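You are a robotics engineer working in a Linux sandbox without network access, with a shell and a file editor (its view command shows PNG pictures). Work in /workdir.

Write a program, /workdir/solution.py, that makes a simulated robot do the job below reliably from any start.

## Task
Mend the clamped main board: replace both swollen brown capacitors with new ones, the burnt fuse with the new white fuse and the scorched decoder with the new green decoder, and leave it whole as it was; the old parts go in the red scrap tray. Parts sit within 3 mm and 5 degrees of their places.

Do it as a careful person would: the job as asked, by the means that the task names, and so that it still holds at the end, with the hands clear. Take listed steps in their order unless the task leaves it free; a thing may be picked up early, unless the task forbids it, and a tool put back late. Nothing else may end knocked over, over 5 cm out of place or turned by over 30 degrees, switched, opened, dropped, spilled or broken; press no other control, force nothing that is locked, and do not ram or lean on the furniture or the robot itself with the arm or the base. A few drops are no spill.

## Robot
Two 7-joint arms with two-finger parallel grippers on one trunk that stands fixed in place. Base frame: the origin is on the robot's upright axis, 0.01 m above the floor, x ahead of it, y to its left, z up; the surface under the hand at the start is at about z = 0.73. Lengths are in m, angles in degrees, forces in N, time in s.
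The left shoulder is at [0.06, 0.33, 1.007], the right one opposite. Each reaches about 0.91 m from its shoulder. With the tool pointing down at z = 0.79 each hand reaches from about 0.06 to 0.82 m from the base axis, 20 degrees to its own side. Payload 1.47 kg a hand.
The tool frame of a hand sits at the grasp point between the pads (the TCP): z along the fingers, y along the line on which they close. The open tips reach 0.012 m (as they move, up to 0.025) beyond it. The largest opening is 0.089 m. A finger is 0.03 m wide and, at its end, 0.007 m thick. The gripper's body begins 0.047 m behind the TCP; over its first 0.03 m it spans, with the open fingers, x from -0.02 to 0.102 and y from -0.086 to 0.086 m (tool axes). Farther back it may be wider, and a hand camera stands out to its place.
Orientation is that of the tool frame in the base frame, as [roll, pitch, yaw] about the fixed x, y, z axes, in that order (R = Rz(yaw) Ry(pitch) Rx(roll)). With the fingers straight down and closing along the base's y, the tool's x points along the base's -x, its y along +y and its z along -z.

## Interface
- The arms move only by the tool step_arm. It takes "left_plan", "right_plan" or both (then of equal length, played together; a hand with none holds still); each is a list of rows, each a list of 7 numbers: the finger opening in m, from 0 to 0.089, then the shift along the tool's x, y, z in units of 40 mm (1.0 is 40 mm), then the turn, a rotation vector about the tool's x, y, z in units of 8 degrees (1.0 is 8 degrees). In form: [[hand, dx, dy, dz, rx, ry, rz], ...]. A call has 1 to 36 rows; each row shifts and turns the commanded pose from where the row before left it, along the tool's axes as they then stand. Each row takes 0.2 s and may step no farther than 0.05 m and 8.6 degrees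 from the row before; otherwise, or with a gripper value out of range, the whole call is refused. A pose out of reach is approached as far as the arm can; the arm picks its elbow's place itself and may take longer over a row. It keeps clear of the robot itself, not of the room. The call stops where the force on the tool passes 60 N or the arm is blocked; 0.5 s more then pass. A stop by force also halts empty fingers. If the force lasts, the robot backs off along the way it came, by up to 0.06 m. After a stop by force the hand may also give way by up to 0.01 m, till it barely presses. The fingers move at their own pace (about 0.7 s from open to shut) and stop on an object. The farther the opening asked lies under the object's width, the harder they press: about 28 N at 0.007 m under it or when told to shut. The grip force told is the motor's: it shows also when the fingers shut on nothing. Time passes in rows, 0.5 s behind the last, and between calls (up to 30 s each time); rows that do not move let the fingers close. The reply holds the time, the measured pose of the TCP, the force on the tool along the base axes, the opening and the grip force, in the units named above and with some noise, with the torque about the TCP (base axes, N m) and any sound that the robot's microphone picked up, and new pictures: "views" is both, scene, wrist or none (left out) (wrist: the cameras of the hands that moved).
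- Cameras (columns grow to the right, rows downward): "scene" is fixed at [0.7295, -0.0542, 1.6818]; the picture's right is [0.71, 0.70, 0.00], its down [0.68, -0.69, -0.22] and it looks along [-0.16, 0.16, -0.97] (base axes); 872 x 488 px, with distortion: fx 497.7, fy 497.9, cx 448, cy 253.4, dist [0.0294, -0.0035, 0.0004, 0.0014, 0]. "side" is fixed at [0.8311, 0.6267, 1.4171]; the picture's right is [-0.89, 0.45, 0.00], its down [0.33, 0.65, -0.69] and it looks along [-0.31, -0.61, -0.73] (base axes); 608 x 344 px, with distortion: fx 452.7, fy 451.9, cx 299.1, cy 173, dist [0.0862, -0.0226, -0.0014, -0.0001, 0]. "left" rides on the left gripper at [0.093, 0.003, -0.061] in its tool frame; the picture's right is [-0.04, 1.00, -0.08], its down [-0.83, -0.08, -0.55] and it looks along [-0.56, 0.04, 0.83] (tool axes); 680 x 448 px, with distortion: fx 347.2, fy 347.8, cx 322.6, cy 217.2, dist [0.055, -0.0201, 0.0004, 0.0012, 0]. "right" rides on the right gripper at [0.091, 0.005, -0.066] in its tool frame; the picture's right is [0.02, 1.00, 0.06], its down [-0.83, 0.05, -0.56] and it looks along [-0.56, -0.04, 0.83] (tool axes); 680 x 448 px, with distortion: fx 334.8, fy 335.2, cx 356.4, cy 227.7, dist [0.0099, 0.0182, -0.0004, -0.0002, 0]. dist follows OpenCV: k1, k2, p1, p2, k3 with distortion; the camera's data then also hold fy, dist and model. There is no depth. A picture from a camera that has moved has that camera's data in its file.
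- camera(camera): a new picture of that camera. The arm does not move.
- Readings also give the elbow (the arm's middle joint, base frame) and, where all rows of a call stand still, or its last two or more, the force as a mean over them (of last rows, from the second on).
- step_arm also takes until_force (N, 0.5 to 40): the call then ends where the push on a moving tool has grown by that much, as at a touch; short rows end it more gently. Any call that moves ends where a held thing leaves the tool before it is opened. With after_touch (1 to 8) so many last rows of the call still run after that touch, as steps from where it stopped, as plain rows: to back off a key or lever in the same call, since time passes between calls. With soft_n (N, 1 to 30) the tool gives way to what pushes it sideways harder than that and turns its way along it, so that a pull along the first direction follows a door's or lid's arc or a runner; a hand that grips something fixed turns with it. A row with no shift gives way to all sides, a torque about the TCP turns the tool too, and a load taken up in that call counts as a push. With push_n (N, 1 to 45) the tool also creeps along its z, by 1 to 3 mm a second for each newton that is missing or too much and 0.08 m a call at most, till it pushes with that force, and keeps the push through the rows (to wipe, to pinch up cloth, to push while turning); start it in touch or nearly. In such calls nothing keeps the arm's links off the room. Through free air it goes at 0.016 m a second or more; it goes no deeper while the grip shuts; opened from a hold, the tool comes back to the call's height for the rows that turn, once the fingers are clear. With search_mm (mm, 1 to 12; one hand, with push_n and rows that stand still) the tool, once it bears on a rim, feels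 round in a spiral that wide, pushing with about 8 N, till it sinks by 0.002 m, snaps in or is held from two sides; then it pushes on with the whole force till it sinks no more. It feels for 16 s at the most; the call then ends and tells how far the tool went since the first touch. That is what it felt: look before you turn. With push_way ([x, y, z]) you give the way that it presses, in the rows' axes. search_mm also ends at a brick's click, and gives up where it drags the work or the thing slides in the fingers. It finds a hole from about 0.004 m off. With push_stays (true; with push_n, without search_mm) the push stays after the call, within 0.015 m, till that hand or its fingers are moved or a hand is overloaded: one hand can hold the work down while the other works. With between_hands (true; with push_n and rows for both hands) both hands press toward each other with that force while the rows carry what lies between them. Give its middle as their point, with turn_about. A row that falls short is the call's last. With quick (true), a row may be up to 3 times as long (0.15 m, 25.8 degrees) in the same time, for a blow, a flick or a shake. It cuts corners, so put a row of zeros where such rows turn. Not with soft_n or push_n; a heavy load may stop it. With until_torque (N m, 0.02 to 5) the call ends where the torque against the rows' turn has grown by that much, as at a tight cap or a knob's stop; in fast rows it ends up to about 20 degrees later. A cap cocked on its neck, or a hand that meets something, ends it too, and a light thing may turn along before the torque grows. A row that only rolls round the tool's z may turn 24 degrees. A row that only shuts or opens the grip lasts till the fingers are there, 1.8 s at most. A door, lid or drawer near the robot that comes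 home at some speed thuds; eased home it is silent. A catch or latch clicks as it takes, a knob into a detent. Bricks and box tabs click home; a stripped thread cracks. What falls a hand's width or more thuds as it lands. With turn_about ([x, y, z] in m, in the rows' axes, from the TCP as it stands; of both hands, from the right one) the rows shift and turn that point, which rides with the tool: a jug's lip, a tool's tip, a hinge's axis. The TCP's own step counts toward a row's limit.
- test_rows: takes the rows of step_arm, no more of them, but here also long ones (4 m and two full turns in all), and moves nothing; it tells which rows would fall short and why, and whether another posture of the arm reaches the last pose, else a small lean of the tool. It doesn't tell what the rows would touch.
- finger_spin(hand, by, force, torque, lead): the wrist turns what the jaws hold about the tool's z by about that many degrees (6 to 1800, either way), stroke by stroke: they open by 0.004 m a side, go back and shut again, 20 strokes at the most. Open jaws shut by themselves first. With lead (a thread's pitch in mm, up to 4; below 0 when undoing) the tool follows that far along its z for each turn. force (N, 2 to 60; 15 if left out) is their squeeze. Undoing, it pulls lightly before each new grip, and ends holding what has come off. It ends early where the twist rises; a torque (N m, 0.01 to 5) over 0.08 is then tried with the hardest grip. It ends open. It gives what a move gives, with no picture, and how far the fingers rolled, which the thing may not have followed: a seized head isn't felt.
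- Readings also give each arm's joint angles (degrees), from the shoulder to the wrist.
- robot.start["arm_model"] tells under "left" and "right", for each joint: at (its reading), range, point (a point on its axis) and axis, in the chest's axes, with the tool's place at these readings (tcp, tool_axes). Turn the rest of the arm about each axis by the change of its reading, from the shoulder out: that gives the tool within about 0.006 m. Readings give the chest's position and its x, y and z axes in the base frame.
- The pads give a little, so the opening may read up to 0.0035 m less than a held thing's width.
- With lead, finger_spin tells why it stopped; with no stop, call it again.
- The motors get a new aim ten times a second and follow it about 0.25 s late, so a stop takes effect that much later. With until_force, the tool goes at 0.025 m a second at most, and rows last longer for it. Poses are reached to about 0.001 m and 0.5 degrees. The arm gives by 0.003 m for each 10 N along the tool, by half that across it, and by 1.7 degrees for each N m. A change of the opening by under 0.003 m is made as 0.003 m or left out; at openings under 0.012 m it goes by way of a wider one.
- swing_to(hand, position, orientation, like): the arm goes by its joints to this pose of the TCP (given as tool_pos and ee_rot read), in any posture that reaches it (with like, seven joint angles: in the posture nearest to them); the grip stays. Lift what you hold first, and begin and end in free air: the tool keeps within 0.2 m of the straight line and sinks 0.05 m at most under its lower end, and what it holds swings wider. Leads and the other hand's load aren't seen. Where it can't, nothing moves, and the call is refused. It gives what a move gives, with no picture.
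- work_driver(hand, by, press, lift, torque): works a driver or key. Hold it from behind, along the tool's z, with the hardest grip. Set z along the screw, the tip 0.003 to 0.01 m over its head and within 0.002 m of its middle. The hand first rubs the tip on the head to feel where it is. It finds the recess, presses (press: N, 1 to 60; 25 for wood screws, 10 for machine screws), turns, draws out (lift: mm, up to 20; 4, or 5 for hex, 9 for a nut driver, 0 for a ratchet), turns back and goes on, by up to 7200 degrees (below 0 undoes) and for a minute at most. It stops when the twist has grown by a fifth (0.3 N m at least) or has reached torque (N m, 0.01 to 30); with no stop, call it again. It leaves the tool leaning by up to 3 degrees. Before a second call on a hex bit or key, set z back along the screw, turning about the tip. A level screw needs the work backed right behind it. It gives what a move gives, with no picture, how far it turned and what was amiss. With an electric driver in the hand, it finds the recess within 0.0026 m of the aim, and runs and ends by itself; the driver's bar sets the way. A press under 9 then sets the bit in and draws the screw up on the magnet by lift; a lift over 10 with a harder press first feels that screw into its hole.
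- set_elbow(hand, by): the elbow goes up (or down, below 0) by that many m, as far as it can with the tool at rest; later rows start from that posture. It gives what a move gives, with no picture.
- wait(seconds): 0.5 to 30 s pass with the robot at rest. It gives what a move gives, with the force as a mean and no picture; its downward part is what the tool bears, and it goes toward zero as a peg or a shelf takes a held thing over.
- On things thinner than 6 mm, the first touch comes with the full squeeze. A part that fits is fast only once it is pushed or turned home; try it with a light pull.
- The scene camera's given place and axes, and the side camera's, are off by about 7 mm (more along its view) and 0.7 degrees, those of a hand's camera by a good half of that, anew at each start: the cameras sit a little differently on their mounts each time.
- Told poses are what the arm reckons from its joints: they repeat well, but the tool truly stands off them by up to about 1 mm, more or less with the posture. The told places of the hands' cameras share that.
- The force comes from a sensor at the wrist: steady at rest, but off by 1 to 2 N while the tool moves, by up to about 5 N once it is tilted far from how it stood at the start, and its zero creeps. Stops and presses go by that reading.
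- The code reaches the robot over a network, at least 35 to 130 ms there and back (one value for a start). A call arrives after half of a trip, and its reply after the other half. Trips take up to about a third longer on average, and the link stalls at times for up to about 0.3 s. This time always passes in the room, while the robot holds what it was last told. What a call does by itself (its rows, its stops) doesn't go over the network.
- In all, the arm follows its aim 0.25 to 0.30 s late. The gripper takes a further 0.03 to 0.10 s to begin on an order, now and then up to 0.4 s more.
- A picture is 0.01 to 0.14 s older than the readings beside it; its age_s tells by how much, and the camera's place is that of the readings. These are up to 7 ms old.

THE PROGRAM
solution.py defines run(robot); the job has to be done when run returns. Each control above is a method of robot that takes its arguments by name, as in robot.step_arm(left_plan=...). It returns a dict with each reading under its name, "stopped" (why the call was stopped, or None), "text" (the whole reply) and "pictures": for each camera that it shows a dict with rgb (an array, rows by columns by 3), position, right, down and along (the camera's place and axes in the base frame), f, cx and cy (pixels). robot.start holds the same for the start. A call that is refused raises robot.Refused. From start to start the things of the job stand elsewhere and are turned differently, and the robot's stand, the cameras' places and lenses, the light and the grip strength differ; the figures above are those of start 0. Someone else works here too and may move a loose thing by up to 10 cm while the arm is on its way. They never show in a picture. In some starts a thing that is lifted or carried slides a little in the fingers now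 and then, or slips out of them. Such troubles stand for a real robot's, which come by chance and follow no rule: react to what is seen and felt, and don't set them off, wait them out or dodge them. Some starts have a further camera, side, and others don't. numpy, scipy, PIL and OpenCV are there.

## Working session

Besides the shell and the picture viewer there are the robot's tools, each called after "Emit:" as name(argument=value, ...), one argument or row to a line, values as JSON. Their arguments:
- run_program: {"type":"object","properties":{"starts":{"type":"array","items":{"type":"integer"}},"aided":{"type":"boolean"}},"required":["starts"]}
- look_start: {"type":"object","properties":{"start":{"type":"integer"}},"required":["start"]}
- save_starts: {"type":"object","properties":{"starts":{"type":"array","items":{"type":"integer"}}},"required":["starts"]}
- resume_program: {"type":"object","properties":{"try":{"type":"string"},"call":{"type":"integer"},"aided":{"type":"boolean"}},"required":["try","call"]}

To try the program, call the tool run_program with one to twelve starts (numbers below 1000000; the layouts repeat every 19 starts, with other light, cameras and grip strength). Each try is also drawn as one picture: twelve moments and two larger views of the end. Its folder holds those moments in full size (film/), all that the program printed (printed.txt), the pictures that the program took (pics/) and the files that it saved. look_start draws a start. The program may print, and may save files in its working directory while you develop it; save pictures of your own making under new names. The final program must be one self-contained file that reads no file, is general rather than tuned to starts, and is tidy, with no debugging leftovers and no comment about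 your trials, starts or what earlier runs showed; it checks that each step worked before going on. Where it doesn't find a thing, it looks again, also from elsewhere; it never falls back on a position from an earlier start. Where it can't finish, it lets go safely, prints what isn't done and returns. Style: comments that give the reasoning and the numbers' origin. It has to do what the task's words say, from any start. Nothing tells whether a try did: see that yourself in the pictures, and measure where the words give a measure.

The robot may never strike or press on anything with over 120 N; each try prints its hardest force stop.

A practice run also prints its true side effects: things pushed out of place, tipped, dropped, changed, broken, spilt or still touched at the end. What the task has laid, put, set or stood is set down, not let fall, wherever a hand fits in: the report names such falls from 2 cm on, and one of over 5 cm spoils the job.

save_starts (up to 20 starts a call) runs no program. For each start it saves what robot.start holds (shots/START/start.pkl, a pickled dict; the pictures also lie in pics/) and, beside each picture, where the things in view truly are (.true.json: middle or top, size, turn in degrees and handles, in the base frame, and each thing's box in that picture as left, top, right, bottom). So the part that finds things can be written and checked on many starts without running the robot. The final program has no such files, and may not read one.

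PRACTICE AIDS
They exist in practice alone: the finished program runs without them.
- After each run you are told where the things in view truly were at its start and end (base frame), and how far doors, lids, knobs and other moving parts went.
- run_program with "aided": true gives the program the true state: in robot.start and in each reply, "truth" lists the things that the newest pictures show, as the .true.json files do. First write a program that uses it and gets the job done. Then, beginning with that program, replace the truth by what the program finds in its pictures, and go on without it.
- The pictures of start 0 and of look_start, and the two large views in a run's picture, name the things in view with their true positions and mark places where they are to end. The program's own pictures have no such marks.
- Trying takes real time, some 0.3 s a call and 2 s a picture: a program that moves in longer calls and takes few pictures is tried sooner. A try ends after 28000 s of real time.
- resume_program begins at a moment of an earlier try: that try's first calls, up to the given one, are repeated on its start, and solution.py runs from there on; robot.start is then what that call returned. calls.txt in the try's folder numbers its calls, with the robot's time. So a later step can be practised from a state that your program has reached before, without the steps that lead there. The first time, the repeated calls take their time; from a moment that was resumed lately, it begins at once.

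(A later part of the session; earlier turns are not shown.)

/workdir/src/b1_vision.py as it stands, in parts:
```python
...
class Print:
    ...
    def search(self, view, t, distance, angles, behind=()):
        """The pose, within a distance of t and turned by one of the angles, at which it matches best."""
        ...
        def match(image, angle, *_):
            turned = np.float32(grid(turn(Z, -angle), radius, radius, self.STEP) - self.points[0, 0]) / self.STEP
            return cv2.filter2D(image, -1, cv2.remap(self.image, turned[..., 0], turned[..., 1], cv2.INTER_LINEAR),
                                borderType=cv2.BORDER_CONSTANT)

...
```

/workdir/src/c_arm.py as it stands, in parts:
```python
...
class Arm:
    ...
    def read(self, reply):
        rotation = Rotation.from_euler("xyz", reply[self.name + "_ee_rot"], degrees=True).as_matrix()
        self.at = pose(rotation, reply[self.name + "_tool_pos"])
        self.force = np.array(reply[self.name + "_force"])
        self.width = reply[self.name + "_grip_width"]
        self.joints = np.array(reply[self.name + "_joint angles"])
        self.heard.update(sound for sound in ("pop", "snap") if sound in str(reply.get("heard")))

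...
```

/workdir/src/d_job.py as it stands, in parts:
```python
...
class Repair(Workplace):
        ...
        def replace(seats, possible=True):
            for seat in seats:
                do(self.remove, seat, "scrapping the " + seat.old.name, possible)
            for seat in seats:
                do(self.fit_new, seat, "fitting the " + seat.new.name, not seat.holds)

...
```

```bash
cd /workdir; W=190 ./lg 026_start105 447 490 a; echo; W=190 ./lg 026_start106 637 672 a; echo;  W=190 ./lg 026_start106 65 157 a | grep -v "fit register"
```

```text
447:# >> remove (seat:fuse)
448:# plan_pull -> (Grip(T([4.1 0 26.2] [180 -40 180]) 5.8 c1.0) T([-105.8 -46.4 19.4] [125 0 90])) 0.1s
449:307 492.4 sw R 0 [349.7 -379.8 969.6] F [0.2 0.1 -0.2] w 35.3 [-9 -35 0 148 0 67 -9] 
450:308 493.8 st L 1 [349.9 380.2 969.9] F [-0.9 0.4 -1] w 0 
451:309 496.1 sw L 0 [620.9 104.5 858.6] F [-0.9 0.7 -0.7] w 0 [5 32 0 102 66 61 -36] 
452:310 497.1 st L 2 [621 104.4 837] F [-1 0.4 -1.1] w 0 
453:311 camera left
454:# fit register [-0.3 0.3 0.1 0 0.1 0.5] 0.76
455:# register T([670.4 0.2 771.9] [0 0 -88]) 1.2891
456:312 498.9 st L 4 [621.7 104.4 796.9] F [-1 0.2 -0.7] w 0 
457:313 500.4 st L 6 until_=3 [621.2 104.7 793.9] F [-0.9 0.3 0] w 0 TOUCH 
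458:314 501.2 st L 1 [621 104.8 793.8] F [1.4 -0.4 8.1] w 0 
459:315 502 st L 1 [620.8 105 793.6] F [2.5 -1 15.9] w 0 
460:316 503.2 st R 1 [349.2 -379.7 969.8] F [0.3 0.5 -0.3] w 20 
461:317 506.9 sw R 0 [632.7 -2.6 865.4] F [0.1 0.2 -0.4] w 20 [18 36 2 91 49 50 -103] 
462:318 507.9 st R 2 [632.6 -2.6 852.7] F [0.2 0.3 -0.4] w 20 
463:319 camera right
464:# fit register [-0.2 -0.2 -0.7 0 0 -0.5] 1.00
465:# register T([669.1 -0.6 771.9] [0 0 -89]) 1.2891
466:320 511.9 st R 15 [631.9 -2.9 808] F [0.5 0.3 -0.3] w 20 
467:# settle [0.3 -0.2 0.3] [0.2 -0.2 -0.3]
468:321 513.1 st R 1 [632.2 -3.2 808.2] F [2 0.1 -0.4] w 5.6 
469:322 514 st R 1 [632.2 -3.2 808.2] F [1.6 0.2 -0.5] w 5.6 
470:323 514.8 st R 1 [632.4 -3.2 808.2] F [-2.3 -1.2 -2.6] w 5.6 
471:324 515.6 st R 1 [632.4 -3.1 808.2] F [-2.2 -1.1 -4.7] w 5.6 
472:325 516.5 st R 1 [636 -1.6 819.6] F [1 0.5 1.8] w 5.6 pop
473:326 517.8 st R 7 [632.7 -2.9 818.8] F [0.2 0.4 -0.3] w 0 the held thing left the tool 
474:# FAILED in remove the burnt fuse has slipped away
475:# >> let_go ()
476:327 519.2 st L 4 [620.1 105.5 812.8] F [-1 0.6 -0.6] w 0 
477:328 520.6 st R 4 [632.7 -2.9 839.1] F [0.2 0.3 -0.5] w 0 
478:329 522 st L 3 [620.8 105.8 860.2] F [-0.5 0.5 -0.9] w 0 
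479:330 524.2 sw L 0 [350.1 379.9 969.9] F [-1.3 0.6 -0.9] w 0 [-9 -35 0 148 0 67 -9] 
480:331 525.3 st R 2 [632.9 -2.6 865] F [-0.1 0.3 -0.8] w 0 
481:332 528 sw R 0 [350 -380.6 969.5] F [0.3 0.2 -0.2] w 0 [-9 -35 0 148 0 67 -9] 
482:# >> remove (seat:fuse)
483:333 530.4 sw R 0 [541.8 -62.3 1006.4] F [0 0 0] w 0 [29 -3 3 127 -45 29 68] 
484:334 camera right
485:# fit register [-0.2 0.3 -0.7 -0.1 0 0] 1.00
486:# register T([669 0.1 771.9] [0 0 -89]) 1.2891
487:# spot_fallen -> () 0.7s
488:# FAILED in remove no burnt fuse was found
489:# >> let_go ()
490:335 533.9 sw R 0 [349.9 -381 970.1] F [0.1 -0.1 0.3] w 0 [-9 -35 0 148 0 67 -9] 

637:# >> remove (seat:fuse)
638:# plan_pull -> (Grip(T([4.1 0 26.2] [180 -40 180]) 5.8 c1.0) T([-105.4 -46.2 19.4] [125 0 90])) 0.1s
639:470 689.4 sw R 0 [349.9 -380.5 969.9] F [0.4 -0.8 0.2] w 88.7 [-9 -35 0 148 0 67 -9] 
640:471 690.2 st L 1 [350 379.9 969.8] F [-0.3 0.5 0.6] w 0 
641:472 692.6 sw L 0 [588.4 150.9 859.5] F [0.6 0.8 1.6] w 0 [1 25 0 113 69 60 -41] 
642:473 693.7 st L 2 [588.7 150.8 837.4] F [0.8 1.1 1.6] w 0 
643:474 camera left
644:# fit register [0.9 -0.4 -0.9 0 0.2 0] 0.80
645:# register T([643.6 49.5 772.9] [0 0 -85]) 1.2838
646:475 695.5 st L 4 [588.1 150 798.5] F [0.5 0.6 1.6] w 0 
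647:476 697.2 st L 6 until_=3 [587.8 150.1 792.7] F [0.7 0.7 1.9] w 0 TOUCH 
648:477 698 st L 1 [587.5 150.2 792.6] F [4.1 -0.1 11.4] w 0 
649:478 698.9 st L 1 [587.5 150.3 792.5] F [3.9 -1.4 19.3] w 0 
650:479 700.3 st R 1 [349.2 -380.5 970.5] F [0.1 -0.7 0] w 19.7 
651:480 703.1 sw R 0 [606.6 44.4 866.4] F [0 -0.8 -0.3] w 19.7 [24 36 0 90 50 50 -103] 
652:481 704.1 st R 2 [606.4 44.7 854.8] F [0.2 -0.5 -0.5] w 19.7 
653:482 camera right
654:# fit register [0 -0.3 1.1 0 0 0.1] 1.00
655:# register T([644 51.1 772.9] [0 0 -84]) 1.2838
656:483 708.2 st R 15 [607.4 47 809.3] F [0.3 -0.8 -0.3] w 19.7 
657:484 711.2 st R 12 [606.5 46.1 809.3] F [0 -0.6 -0.5] w 19.7 
658:485 714.2 st R 12 [606.9 46.5 808.1] F [0.4 -0.4 -0.4] w 19.7 
659:# settle [0 0.3 -0.5] [0.2 0.1 0.2]
660:486 715.3 st R 1 [606.9 46.4 808.2] F [1.2 -0.1 -0.5] w 5.4 
661:487 716.1 st R 1 [606.9 46.4 808.2] F [1.4 -0.1 -0.4] w 5.4 
662:488 716.9 st R 1 [607.1 47 809.1] F [-2.3 -1.4 -0.9] w 5.4 pop
663:489 719.5 st R 7 [606.6 45.5 851.9] F [0.5 -0.4 -0.5] w 0 the held thing left the tool 
664:# FAILED in remove the burnt fuse has slipped away
665:# >> let_go ()
666:490 720.9 st L 4 [587.3 151.4 812.2] F [0.7 0.6 1.4] w 0 
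667:491 722.3 st L 3 [586.7 150.8 860.8] F [0.8 0.6 1.7] w 0 
668:492 724.5 sw L 0 [350 380 969.9] F [-0.4 0 0.5] w 0 [-9 -35 0 148 0 67 -9] 
669:493 725.7 st R 2 [607.2 45.7 866.2] F [0.1 -0.3 -0.3] w 0 
670:494 728.3 sw R 0 [349.5 -380.1 970] F [0.3 -0.6 -0.1] w 0 [-9 -35 0 148 0 67 -9] 
671:# >> remove (seat:fuse)
672:495 731.6 sw R 0 [519 -48.9 1011.3] F [0.4 -0.2 -0.1] w 0 [33 -6 3 128 -46 32 71] 

65:# >> remove (seat:capacitor)
66:# plan_pull -> (Grip(T([7.3 -4.2 23.2] [180 -20 150]) 21.2 c0.8) T([-105.4 -30.8 19.4] [125 0 90])) 1.5s
67:48 76.5 sw R 0 [349.6 -380.1 969.7] F [-0.3 -0.2 0] w 88.7 [-9 -35 0 148 0 67 -9] 
68:49 78 st L 1 [349.9 379.8 970.2] F [-0.3 0.3 0.3] w 0 
69:50 80.2 sw L 0 [603.6 151.8 859.3] F [1.1 0.4 1.1] w 0 [0 27 1 110 68 60 -40] 
70:51 81.3 st L 2 [603.1 152 837.5] F [0.8 0.1 1.2] w 0 
71:52 camera left
73:# register T([643 49.1 772.9] [0 0 -84]) 1.2838
74:53 83.1 st L 4 [602.4 151.6 798.5] F [1 0.4 1.2] w 0 
75:54 85 st L 6 until_=3 [601.8 151.6 790.4] F [0.8 0.8 1.7] w 0 TOUCH 
76:55 85.8 st L 1 [601.6 151.7 790.3] F [4.3 0 10.6] w 0 
77:56 86.6 st L 1 [601.6 151.9 790.1] F [1.4 0.2 21.3] w 0 
78:57 87.8 st R 1 [349.2 -380 970.2] F [-0.3 -0.6 0] w 35.7 
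79:58 91.3 sw R 0 [662.5 107.4 866.2] F [-0.4 -0.1 0.3] w 35.7 [32 49 1 65 12 48 -39] 
80:59 93.1 st R 2 [662.1 108.3 863.4] F [-0.3 -0.2 0.1] w 35.7 
81:60 camera right
83:# register T([642.8 50 772.9] [0 0 -84]) 1.2838
84:61 97.2 st R 15 [662.3 109.3 818.1] F [-0.6 0 0] w 35.7 
85:# settle [0.2 -0.1 0.3] [0 0.1 0]
86:62 98.2 st R 1 [662.2 109.1 818.3] F [-0.5 -0.3 0] w 21.1 
87:63 99 st R 1 [662.2 109.1 818.3] F [-0.4 -0.5 -0.1] w 21.1 
88:64 99.8 st R 1 [662.4 109.1 818.3] F [-2.5 -1.9 -1.1] w 21.1 
89:65 100.7 st R 1 [662.4 109.2 818.3] F [-2.4 -1.8 -5.2] w 21.1 
90:66 101.5 st R 1 [662.5 109.2 818.3] F [-2.5 0.6 -10.2] w 21.1 
91:67 102.3 st R 1 [662.5 109.2 818.4] F [-3 -0.6 -10.3] w 21.1 
92:68 103.2 st R 1 [662.1 109.2 818.9] F [-0.1 -0.4 -12.8] w 21.1 
93:69 104 st L 1 [601.4 151.9 790] F [0.9 0.2 25] w 0 
94:70 104.8 st R 1 [662.2 109.4 819.4] F [-1.3 -1.5 -15.6] w 21.1 
95:# lag [-6.1 2.4 -14.4]
96:71 107 st L 8 push_n=24.84529526332458 [601.1 151.9 790.1] F [1.7 -0.1 26.2] w 0 
97:72 107.9 st R 1 [662.4 109.8 819.6] F [-3.5 -2.6 -15.6] w 21.1 
98:# lag [-6.4 2.6 -15.1]
99:73 110.1 st L 8 push_n=28.39462315808522 [601 152 790] F [1.9 0 30.8] w 0 
100:74 111 st R 1 [662.5 110 819.8] F [-2.9 -1.5 -16.1] w 21.1 
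101:# lag [-7.6 3 -17.9]
102:75 113.2 st L 8 push_n=31.943951052845883 [601 152.1 790] F [2.2 -0.4 33.8] w 0 
103:76 114 st R 1 [662.6 109.9 820.1] F [-3.5 -0.9 -15.9] w 21.1 
104:# lag [-8.3 3.3 -19.7]
105:77 116.2 st L 8 push_n=35.493278947606534 [601 152.3 789.9] F [2.1 -0.3 38.4] w 0 
106:78 117.6 st R 1 [664.4 110.8 818.9] F [-0.6 -1.4 -6.3] w 21.1 the arm was blocked 
107:# FAILED in remove the right arm did not get there ( the arm was blocked; the commanded pose is now the measured one)
108:# >> let_go ()
109:79 118.4 st R 1 [663.9 110.6 818.8] F [2.8 2 -0.1] w 21.1 
110:80 119.4 st R 1 [664.3 110.6 818.9] F [-0.1 1 1.9] w 21.1 
111:81 120.4 st R 1 [664.3 109.7 817] F [-0.2 0 0.3] w 35.4 
112:82 121.8 st R 4 [664 109.9 836.8] F [-0.6 -0.3 0.1] w 35.4 
113:83 123.3 st L 4 [601.7 152.5 809.7] F [0.9 0.5 0.8] w 0 
114:84 125.1 st L 4 [545.3 194.3 861.7] F [1 0.3 1.1] w 0 
115:85 127.3 sw L 0 [349.7 380.5 970.1] F [-0.2 0.3 0.2] w 0 [-9 -35 0 148 0 67 -10] 
116:86 128.6 st R 2 [664.5 109.8 866.2] F [-0.4 -0.2 0.1] w 35.4 
117:87 131.1 sw R 0 [350 -379.7 969.8] F [-0.4 -0.3 0.1] w 35.4 [-9 -35 0 148 0 67 -9] 
118:# >> remove (seat:capacitor)
119:# plan_pull -> (Grip(T([7.3 -4.2 23.2] [180 -20 150]) 21.2 c0.8) T([-105.4 -30.8 19.4] [125 0 90])) 1.6s
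120:88 133.6 st L 1 [350.1 379.8 969.9] F [-0.1 0.1 0.3] w 0 
121:89 136 sw L 0 [602.1 151.5 859.4] F [0.9 0.5 1.5] w 0 [0 27 1 110 68 60 -39] 
122:90 137 st L 2 [602.5 151.7 837.7] F [1 0.3 1.5] w 0 
123:91 camera left
125:# register T([643.1 49.7 772.9] [0 0 -84]) 1.2838
126:92 138.9 st L 4 [602.7 151.5 798.1] F [0.9 0.5 1.3] w 0 
127:93 140.7 st L 6 until_=3 [601.9 151.8 790.4] F [1 0.4 1.7] w 0 TOUCH 
128:94 141.6 st L 1 [601.7 151.9 790.3] F [4.1 -0.6 10.9] w 0 
129:95 142.4 st L 1 [601.6 152 790.1] F [3 -0.1 20.7] w 0 
130:96 143.2 st R 1 [350 -379.9 970.1] F [-0.1 -0.6 0.1] w 35.4 
131:97 145.8 sw R 0 [663 110.3 865] F [-0.7 -0.3 -0.1] w 35.4 [32 50 1 64 12 48 -38] 
132:98 146.8 st R 2 [662.1 109 862.4] F [-0.6 -0.6 0.3] w 35.4 
133:99 camera right
135:# register T([643.4 50.2 772.9] [0 0 -85]) 1.2838
136:100 150.9 st R 15 [663.2 109.7 818.3] F [-0.3 -0.1 -0.3] w 35.4 
137:# settle [0.3 0 0.5] [-0.2 -0.1 0]
138:101 152.2 st R 1 [662.9 109.6 818.4] F [-0.2 -0.2 -0.3] w 21.1 
139:102 153 st R 1 [662.9 109.6 818.4] F [-0.3 -0.1 -0.3] w 21.1 
140:103 153.8 st R 1 [663.1 109.7 818.4] F [-2 -1.5 -1] w 21.1 
141:104 154.6 st R 1 [663.2 109.8 818.4] F [-1.4 -1 -7.2] w 21.1 
142:105 155.5 st R 1 [663.2 109.8 818.5] F [-1.5 -1.5 -10.5] w 21.1 
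143:106 156.3 st R 1 [663.1 109.8 818.6] F [-0.7 0.5 -11] w 21.1 
144:107 157.1 st R 1 [663.3 110 818.8] F [-3.8 -1.6 -12.6] w 21.1 
145:108 157.9 st L 1 [601.5 152.2 790] F [0.1 1 23.9] w 0 
146:109 158.8 st R 1 [663.2 110.1 819.1] F [-0.8 -1.4 -15.2] w 21.1 
147:# lag [-5.1 1.4 -13.9]
148:110 161 st L 8 push_n=25.530484521859787 [601.6 152 790] F [-0.5 1.2 27.3] w 0 
149:111 161.8 st R 1 [663.3 110.2 820.8] F [-1.7 -3.3 -16] w 21.1 
150:# lag [-5.9 1.6 -16]
151:112 164.1 st L 8 push_n=29.177696596411213 [601.6 152.1 789.9] F [-0.4 1.4 31.8] w 0 
152:113 164.9 st R 1 [671.6 115 853.8] F [-0.5 -0.8 4.1] w 21.1 pop
153:114 166.5 st R 5 [662.6 109 863.6] F [-0.5 -0.1 0] w 21.1 
154:115 167.3 st L 1 [605.4 151.7 790.4] F [0.6 2.4 2.2] w 0 
155:116 169.2 st L 5 [547.6 191.7 858.8] F [0.7 0.8 1.2] w 0 
156:117 171.4 sw L 0 [349.9 380.2 969.9] F [-0.1 -0.1 0.2] w 0 [-9 -35 0 148 0 67 -9] 
157:# >> scrap (right)
```

```bash
cd /workdir; cat > dev/pulls.py <<'E'
import re,glob,sys,numpy as np
for d in sorted(glob.glob('/workdir/runs/%s*'%(sys.argv[1] if len(sys.argv)>1 else '0'))):
    try: L=open(d+'/log.txt').read().split('\n')
    except: continue
    out=[]
    for i,l in enumerate(L):
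        m=re.search(r'>> (remove|uncover) \(seat:(\w+)',l)
        if not m: continue
        sec=[]
        for x in L[i+1:]:
            if '>>' in x: break
            sec.append(x)
        rows=[re.match(r'(\d+) \S+ (\w\w) (\w) (\d+) (.*?)\[(.*?)\] F \[(.*?)\] w (\S+) ?(.*)',x) for x in sec]
        rows=[r for r in rows if r]
        if not any('plan_pull' in x for x in sec): continue
        pop=[j for j,r in enumerate(rows) if 'pop' in r[9] or 'blocked' in r[9]]
        if not pop: out.append(m[2][:3]+':nopop'); continue
        j=pop[0]; h=rows[j][3]
        mine=[r for r in rows[:j] if r[3]==h]
        sw=[r for r in mine if r[2]=='sw']
        f=min(float(r[7].split()[2]) for r in mine)
        q=sw[-1][9].strip(' []').split() if sw else ['?']*7
        jump=float(rows[j][6].split()[2])-float(mine[-1][6].split()[2])
        out.append('%s%s %4.1f j%2.0f e%s%s%s'%(m[2][:3],h,-f,jump,q[3],' BLK' if 'blocked' in rows[j][9] else '',' LOST' if any('left the' in x for x in sec) else ''))
    if out: print(d.split('/')[-1].replace('_start','/').ljust(8),' | '.join(out))
E
python dev/pulls.py | tail -45
```

```text
012/4    capR 13.7 j 8 e103 | capR 13.2 j18 e109 | fus:nopop | fus:nopop | fus:nopop
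013/1    capR 16.4 j11 e87 | capR 14.9 j10 e105 | fusR  5.6 j 5 e109 | covR 14.9 j 5 e95 | decR  2.5 j 3 e94
013/2    capR  5.4 j 6 e72 | capR  5.1 j 5 e79 | fusR 16.6 j10 e93
013/3    capR 15.7 j20 e79 | capR 15.4 j 9 e96
014/1    capR 16.1 j20 e87 | capR 16.1 j10 e105
014/2    capR  4.9 j 4 e72 | capR  3.5 j 6 e78 | fusR 15.9 j20 e94 | covR  0.3 j 6 e75 | decR -0.9 j 2 e76
014/3    capR 15.5 j24 e79 | capR 15.2 j 8 e97 | fusR 13.4 j 5 e110 | covR  0.3 j 0 e96 | decR  3.1 j 3 e95
014/5    capL  0.1 j-0 e111 | capR 18.5 j22 e108 | fusR  2.0 j 2 e113 | covR  3.5 j 6 e97 | decR  7.7 j 6 e96
014/6    capL  0.4 j-0 e110 | capL  0.6 j-0 e100 | fusR 17.4 j 6 e118 | covR  9.0 j 5 e104 | decR 19.7 j10 e104
014/8    capR  8.0 j 7 e78 | capR  6.1 j 5 e87 | fusR  4.9 j 6 e92 | covR 12.7 j 6 e74 | decR 16.5 j 8 e73
015/3    covR  1.3 j 2 e86
015/5    covR  1.9 j 3 e94
016/10   capR 12.1 j 8 e67 | capR 12.7 j10 e74 | fus:nopop | fusR 12.6 j 9 e92 | covR  3.2 j 6 e72 | decR  2.6 j 5 e71
016/11   capR  6.2 j 4 e64 | capR  9.0 j 6 e73 | fusR  4.3 j 5 e90 | covR  0.8 j 4 e71 | decR  0.1 j 2 e71
016/12   capL  0.4 j-0 e112 | cap:nopop
016/9    capR  6.3 j 6 e77 | capR 10.0 j15 e89 | cap:nopop
020/13   capR  6.9 j 6 e63 | capR  6.9 j 6 e99 | fusR  5.7 j 3 e108 | covR  4.7 j 6 e94 | decR 10.3 j 5 e94
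020/14   capR  6.2 j 6 e88 | capR  6.9 j 6 e91 | fusR 12.9 j 4 e108 | covR 14.7 j 7 e94 | decR 18.1 j11 e94
020/15   capR 10.1 j16 e73 | capR  8.4 j14 e90 | fusR 12.5 j17 e112 | covR 12.9 j 5 e99
020/16   capR  4.2 j 5 e98 | capR  2.1 j40 e112 | fusR 16.9 j 6 e124 | covR  7.0 j 6 e112 | decR 16.4 j 7 e112
020/17   capR 12.2 j 8 e81 | capR 13.9 j17 e111 | fusL -0.5 j-0 e102 | covR 12.8 j 5 e101 | decL -0.3 j 0 e68
020/18   capR 17.2 j30 e72 | capR  9.2 j 3 e79 | fusR  9.9 j 4 e94 | covR  6.1 j 4 e76 | decR  4.3 j13 e76
021/1    capR 15.8 j15 e72 | capR 16.2 j19 e105 | fusR  5.3 j 2 e109 | covR  8.6 j 5 e95 | dec:nopop | dec:nopop | dec:nopop | dec:nopop | dec:nopop
021/2    capR  5.1 j 8 e72 | capR  4.5 j 6 e89 | fusR 14.6 j 8 e94 | covR  5.9 j 6 e76 | decR -0.6 j 0 e76
021/3    capR 15.9 j10 e92 | capR 15.5 j 8 e96 | fusR 13.3 j 7 e110 | covR -0.1 j 2 e95 | decR  3.7 j 2 e95
021/5    capL  0.3 j-0 e111 | capR 17.9 j12 e108 | fusR  1.7 j 1 e112 | covR  1.9 j 2 e99 | decR  8.9 j 3 e98
026/100  capL  0.3 j-0 e111 | capL  0.3 j-0 e101 | fusR 16.2 j15 e112 | covR  2.7 j 6 e99 | decR  2.2 j 3 e99
026/101  capR  8.1 j 6 e89 | capR 15.2 j 8 e117 | fusR 12.9 j 5 e118 | covR  3.2 j 6 e105 | decR  0.4 j 2 e105
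026/102  capL -0.1 j-0 e105 | capL -0.0 j-0 e93 | fusR  1.0 j 2 e99 | covR 12.9 j 5 e82 | decR  3.4 j 6 e82
026/103  capL  1.3 j-0 e113 | capL  1.6 j-0 e103 | fusR  9.1 j 4 e91 | covR 13.0 j 8 e73 | decR -0.1 j 2 e73
026/104  capR 12.3 j 7 e76 | capR  3.7 j 6 e89 | fusR  2.3 j 3 e106 | covR  2.6 j 4 e94 | decR  4.9 j 6 e94
026/105  capR  3.3 j 5 e66 | capR  2.8 j 6 e73 | fusR  4.7 j11 e91 LOST | covR 13.4 j 6 e71 | decR  7.3 j 6 e71
026/106  capR 16.1 j-1 e65 BLK | capR 16.0 j33 e64 | capR 16.5 j16 e72 | fusR  0.5 j 1 e90 LOST | covL  0.8 j 2 e79 | decR  4.8 j 5 e71
026/107  capR 10.1 j 6 e63 | capL -0.4 j-0 e102 | fusR  9.6 j 4 e106 | covR 14.7 j 6 e92 | decR 11.0 j 5 e92
```

```bash
cd /workdir; ls runs/026_start105 runs/026_start105/film; ls runs/026_start105/pics | tr '\n' ' '; grep -n "60 N\|force on the tool passed\|passed" runs/026_start10[07]/log.txt | cut -c1-220; cat dev/v1.py
```

```text
runs/026_start105:
calls.txt
film
film.png
log.txt
pics
printed.txt
rec.pkl
solution.py

runs/026_start105/film:
00_0s.png
01_35s.png
02_76s.png
03_113s.png
04_163s.png
05_232s.png
06_327s.png
07_449s.png
08_619s.png
09_725s.png
10_851s.png
11_961s.png
000_left.json 000_left.png 000_right.json 000_right.png 000_scene.json 000_scene.png 000_side.json 000_side.png 004_scene.json 004_scene.png 006_left.json 006_left.png 010_left.json 010_left.png 013_left.json 013_left.png 018_left.json 018_left.png 023_left.json 023_left.png 026_left.json 026_left.png 029_left.json 029_left.png 034_right.json 034_right.png 037_right.json 037_right.png 042_right.json 042_right.png 047_right.json 047_right.png 050_right.json 050_right.png 053_right.json 053_right.png 056_right.json 056_right.png 062_left.json 062_left.png 072_right.json 072_right.png 089_right.json 089_right.png 102_right.json 102_right.png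 105_right.json 105_right.png 111_left.json 111_left.png 119_right.json 119_right.png 139_right.json 139_right.png 151_right.json 151_right.png 154_right.json 154_right.png 158_left.json 158_left.png 160_left.json 160_left.png 164_left.json 164_left.png 173_left.json 173_left.png 187_left.json 187_left.png 189_left.json 189_left.png 195_right.json 195_right.png 206_right.json 206_right.png 209_right.json 209_right.png 210_left.json 210_left.png 223_left.json 223_left.png 229_left.json 229_left.png 230_right.json 230_right.png 250_right.json 250_right.png 256_left.json 256_left.png 258_left.json 258_left.png 263_left.json 263_left.png 271_left.json 271_left.png 284_left.json 284_left.png 286_left.json 286_left.png 291_left.json 291_left.png 301_left.json 301_left.png 304_left.json 304_left.png 305_right.json 305_right.png 322_right.json 322_right.png 329_right.json 329_right.png 330_left.json 330_left.png 348_right.json 348_right.png 353_left.json 353_left.png 362_right.json 362_right.png 378_right.json 378_right.png 381_right.json 381_right.png 384_right.json 384_right.png 387_right.json 387_right.png 391_right.json 391_right.png 396_right.json 396_right.png 401_right.json 401_right.png 410_right.json 410_right.png 416_left.json 416_left.png 418_left.json 418_left.png 423_left.json 423_left.png 433_left.json 433_left.png 442_left.json 442_left.png 443_right.json 443_right.png 459_right.json 459_right.png 464_left.json 464_left.png 472_right.json 472_right.png 491_right.json 491_right.png 502_right.json 502_right.png 508_left.json 508_left.png 516_right.json 516_right.png 531_right.json 531_right.png 543_right.json 543_right.png 545_right.json 545_right.png 550_left.json 550_left.png 552_left.json 552_left.png 557_left.json 557_left.png 567_left.json 567_left.png 570_left.json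 570_left.png 571_right.json 571_right.png 586_right.json 586_right.png 593_right.json 593_right.png 594_left.json 594_left.png 617_right.json 617_right.png 620_right.json 620_right.png 624_right.json 624_right.png 632_right.json 632_right.png 637_right.json 637_right.png 638_left.json 638_left.png runs/026_start100/log.txt:497:363 532.4 st L 8 push_n=38.13868285109073 [572.9 -34.4 834.7] F [-0.9 -0.2 2.4] w 0.0 stopped in row 2 (left hand): the force on the tool passed its limit at 60 N (the readings are from afte
runs/026_start107/log.txt:352:259 363.7 st L 8 push_n=35.22541994202371 [648.0 17.0 831.0] F [-1.6 0.5 2.7] w 0.0 stopped in row 4 (left hand): the force on the tool passed its limit at 60 N (the readings are from after 
# v1.py ZOOM R COLS run:n:x,y,z ...
from rr import *
ims=[];RS={}
for a in sys.argv[4:]:
    name,n,p=a.split(':'); r=RS.setdefault(name,None) or Run(name); RS[name]=r
    for n in n.split(','): ims.append(zoom(r.V(int(n)),np.array(eval(p))/1000,int(sys.argv[2]),int(sys.argv[1])))
mont(ims,int(sys.argv[3]))
```

```bash
cd /workdir/dev; python v1.py 5 45 3 026_start105:319,334:632,-2,781 026_start106:482,496:606,48,782; cd ..; W=200 ./lg 026_start100 470 505 a; W=200 ./lg 026_start107 335 360 a
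```

```text
470:340 501.5 st L 1 [574.7 -36.1 824.4] F [-2.1 0.5 0.8] w 20.8 
471:341 502.5 st L 1 [575.5 -36 824.4] F [0.2 0.1 -0.5] w 34.3 
472:342 503.7 st L 3 [575.4 -36.1 854.6] F [0.3 0.1 -0.7] w 34.3 
473:# >> press_home (left seat:capacitor)
474:343 504.8 st L 1 [575.3 -36.2 854.6] F [0.3 0.1 -0.5] w 0 
475:344 507.8 st L 12 [573.8 -35.6 844.6] F [0.3 0.2 -0.6] w 0 
476:345 510.8 st L 12 [574.2 -34.6 845.1] F [0.1 0 -0.5] w 0 
477:346 513.8 st L 12 [574.1 -34.7 844.9] F [0.2 0.1 -0.6] w 0 
478:347 516.8 st L 12 [573.6 -35.4 844.2] F [0.2 0 -0.6] w 0 
479:# settle [0 -0.5 -0.3] [0.1 -0.5 0]
480:348 518.6 st L 8 until_=3 [573.8 -35.9 838.2] F [0.5 0.1 0.1] w 0 TOUCH 
481:349 519.4 st L 1 [573.8 -35.5 838.2] F [0 -0.9 2.5] w 0 
482:350 520.2 st L 1 [573.6 -35.4 838.2] F [0.6 -0.8 3.4] w 0 
483:351 521.1 st L 1 [573.5 -35.4 838.2] F [0.5 -1.4 5.9] w 0 
484:352 521.9 st L 1 [573.6 -35.2 838.1] F [-0.1 -1 7.3] w 0 
485:353 522.7 st L 1 [573.5 -35.2 838] F [-0.1 -0.4 9.9] w 0 
486:354 523.5 st L 1 [573.4 -35.1 838] F [-0.3 -1.1 12.3] w 0 
487:355 524.3 st L 1 [573.4 -35.1 838] F [-0.7 -0.7 13.6] w 0 
488:356 525.1 st L 1 [573.3 -35.1 838] F [-0.8 -0.1 16] w 0 
489:357 526 st L 1 [573.3 -35.1 838] F [-1.2 0.5 17.4] w 0 
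490:358 526.8 st L 1 [573.3 -35 838] F [-1.9 0.1 19.9] w 0 
491:359 527.6 st L 1 [573.2 -35 838] F [-1.9 0.6 22.4] w 0 
492:360 528.4 st L 1 [573.1 -34.8 837.9] F [-2 0.2 23.3] w 0 
493:361 529.2 st L 1 [572.8 -34.5 837.8] F [-1.9 0.4 25.3] w 0 
494:# lag [-4.4 3.7 -20.4]
495:362 531.5 st L 8 push_n=30.722827852267525 [572.6 -34.5 837.1] F [-3.1 1.2 33] w 0 
496:# lag [-5.7 4.7 -26.5]
497:363 532.4 st L 8 push_n=38.13868285109073 [572.9 -34.4 834.7] F [-0.9 -0.2 2.4] w 0 the force on the tool passed its limit at 60 N (the readings are from after the stop) snap
498:364 533.2 st L 1 [573.1 -35.1 835.4] F [0.4 0.1 -0.3] w 0 
499:365 534.5 st L 3 [573.4 -34.8 863.9] F [0.2 0 -0.7] w 0 
500:366 536.8 sw L 0 [349.3 380.2 969.7] F [0.4 0.5 -0.5] w 0 [-9 -35 0 148 0 67 -9] 
501:367 538.1 st R 3 [473 -125.3 875] F [0.5 -1.2 -0.8] w 88.9 
502:368 542.4 sw R 0 [498.7 -190.1 1016.4] F [-0.5 -0.1 -0.7] w 88.9 [19 -24 0 147 -33 22 46] 
503:369 camera right
504:# fit register [0 0 -0.3 0 0 0.1] 1.00
505:# register T([605.1 -96.2 774.1] [0 0 -87]) 1.2576
335:244 350.2 st L 1 [648.1 16.4 834.7] F [-0.1 0.3 4.5] w 0 
336:245 350.9 st L 1 [647.9 16.3 834.7] F [-0.2 0.3 5.7] w 0 
337:246 351.7 st L 1 [649.3 16.1 834.5] F [-0.1 0 8.7] w 0 
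338:247 352.5 st L 1 [648.9 16.1 834.5] F [-0.3 -0.7 9.4] w 0 
339:248 353.3 st L 1 [648.5 15.9 834.9] F [-0.3 -0.4 11.4] w 0 
340:249 354.1 st L 1 [649.4 15.7 834.6] F [-0.1 -0.2 12.5] w 0 
341:250 354.9 st L 1 [648.6 16 834.5] F [-0.5 -0.4 14.3] w 0 
342:251 355.6 st L 1 [648.6 16 834.5] F [-0.5 -0.2 16.6] w 0 
343:252 356.4 st L 1 [648.4 16.2 834.5] F [-0.4 -0.7 17.7] w 0 
344:253 357.2 st L 1 [648.9 16.3 834.4] F [-0.3 -0.4 19.8] w 0 
345:254 358 st L 1 [648.1 16.4 834.4] F [-0.5 -0.4 21.2] w 0 
346:255 358.8 st L 1 [648.7 15.9 834.2] F [-0.1 -0.5 23.1] w 0 
347:256 359.6 st L 1 [648.6 15.7 834] F [-0.1 -0.6 24.3] w 0 
348:257 360.4 st L 1 [648.8 15.9 833.9] F [0.1 -0.7 26.3] w 0 
349:# lag [-5.7 4.2 -23.3]
350:258 362.6 st L 8 push_n=30.535078699743394 [649.3 16.1 833.3] F [0.7 -1.1 31.2] w 0 
351:# lag [-6.7 5 -27.7]
352:259 363.7 st L 8 push_n=35.22541994202371 [648 17 831] F [-1.6 0.5 2.7] w 0 the force on the tool passed its limit at 60 N (the readings are from after the stop) snap
353:260 364.7 st L 1 [648.5 16.6 831.1] F [0.1 0.4 0.3] w 0 
354:261 365.9 st L 3 [648.6 15.6 861.7] F [-0.1 0.1 0] w 0 
355:262 368.3 sw L 0 [349.5 379.8 969.7] F [0.3 0.2 0.3] w 0 [-9 -35 0 148 0 67 -9] 
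356:263 369.5 st R 2 [594.8 -126.9 869.9] F [0 0.3 -0.2] w 88.8 
357:264 372.8 sw R 0 [530.9 -122.5 1022.7] F [0.2 0.3 -0.2] w 88.8 [25 -13 1 135 -39 26 57] 
358:265 camera right
359:# fit register [0.3 -0.2 0.8 0 0.1 0] 1.00
360:# register T([616.9 -42.6 770] [0 0 -86]) 1.2351
```

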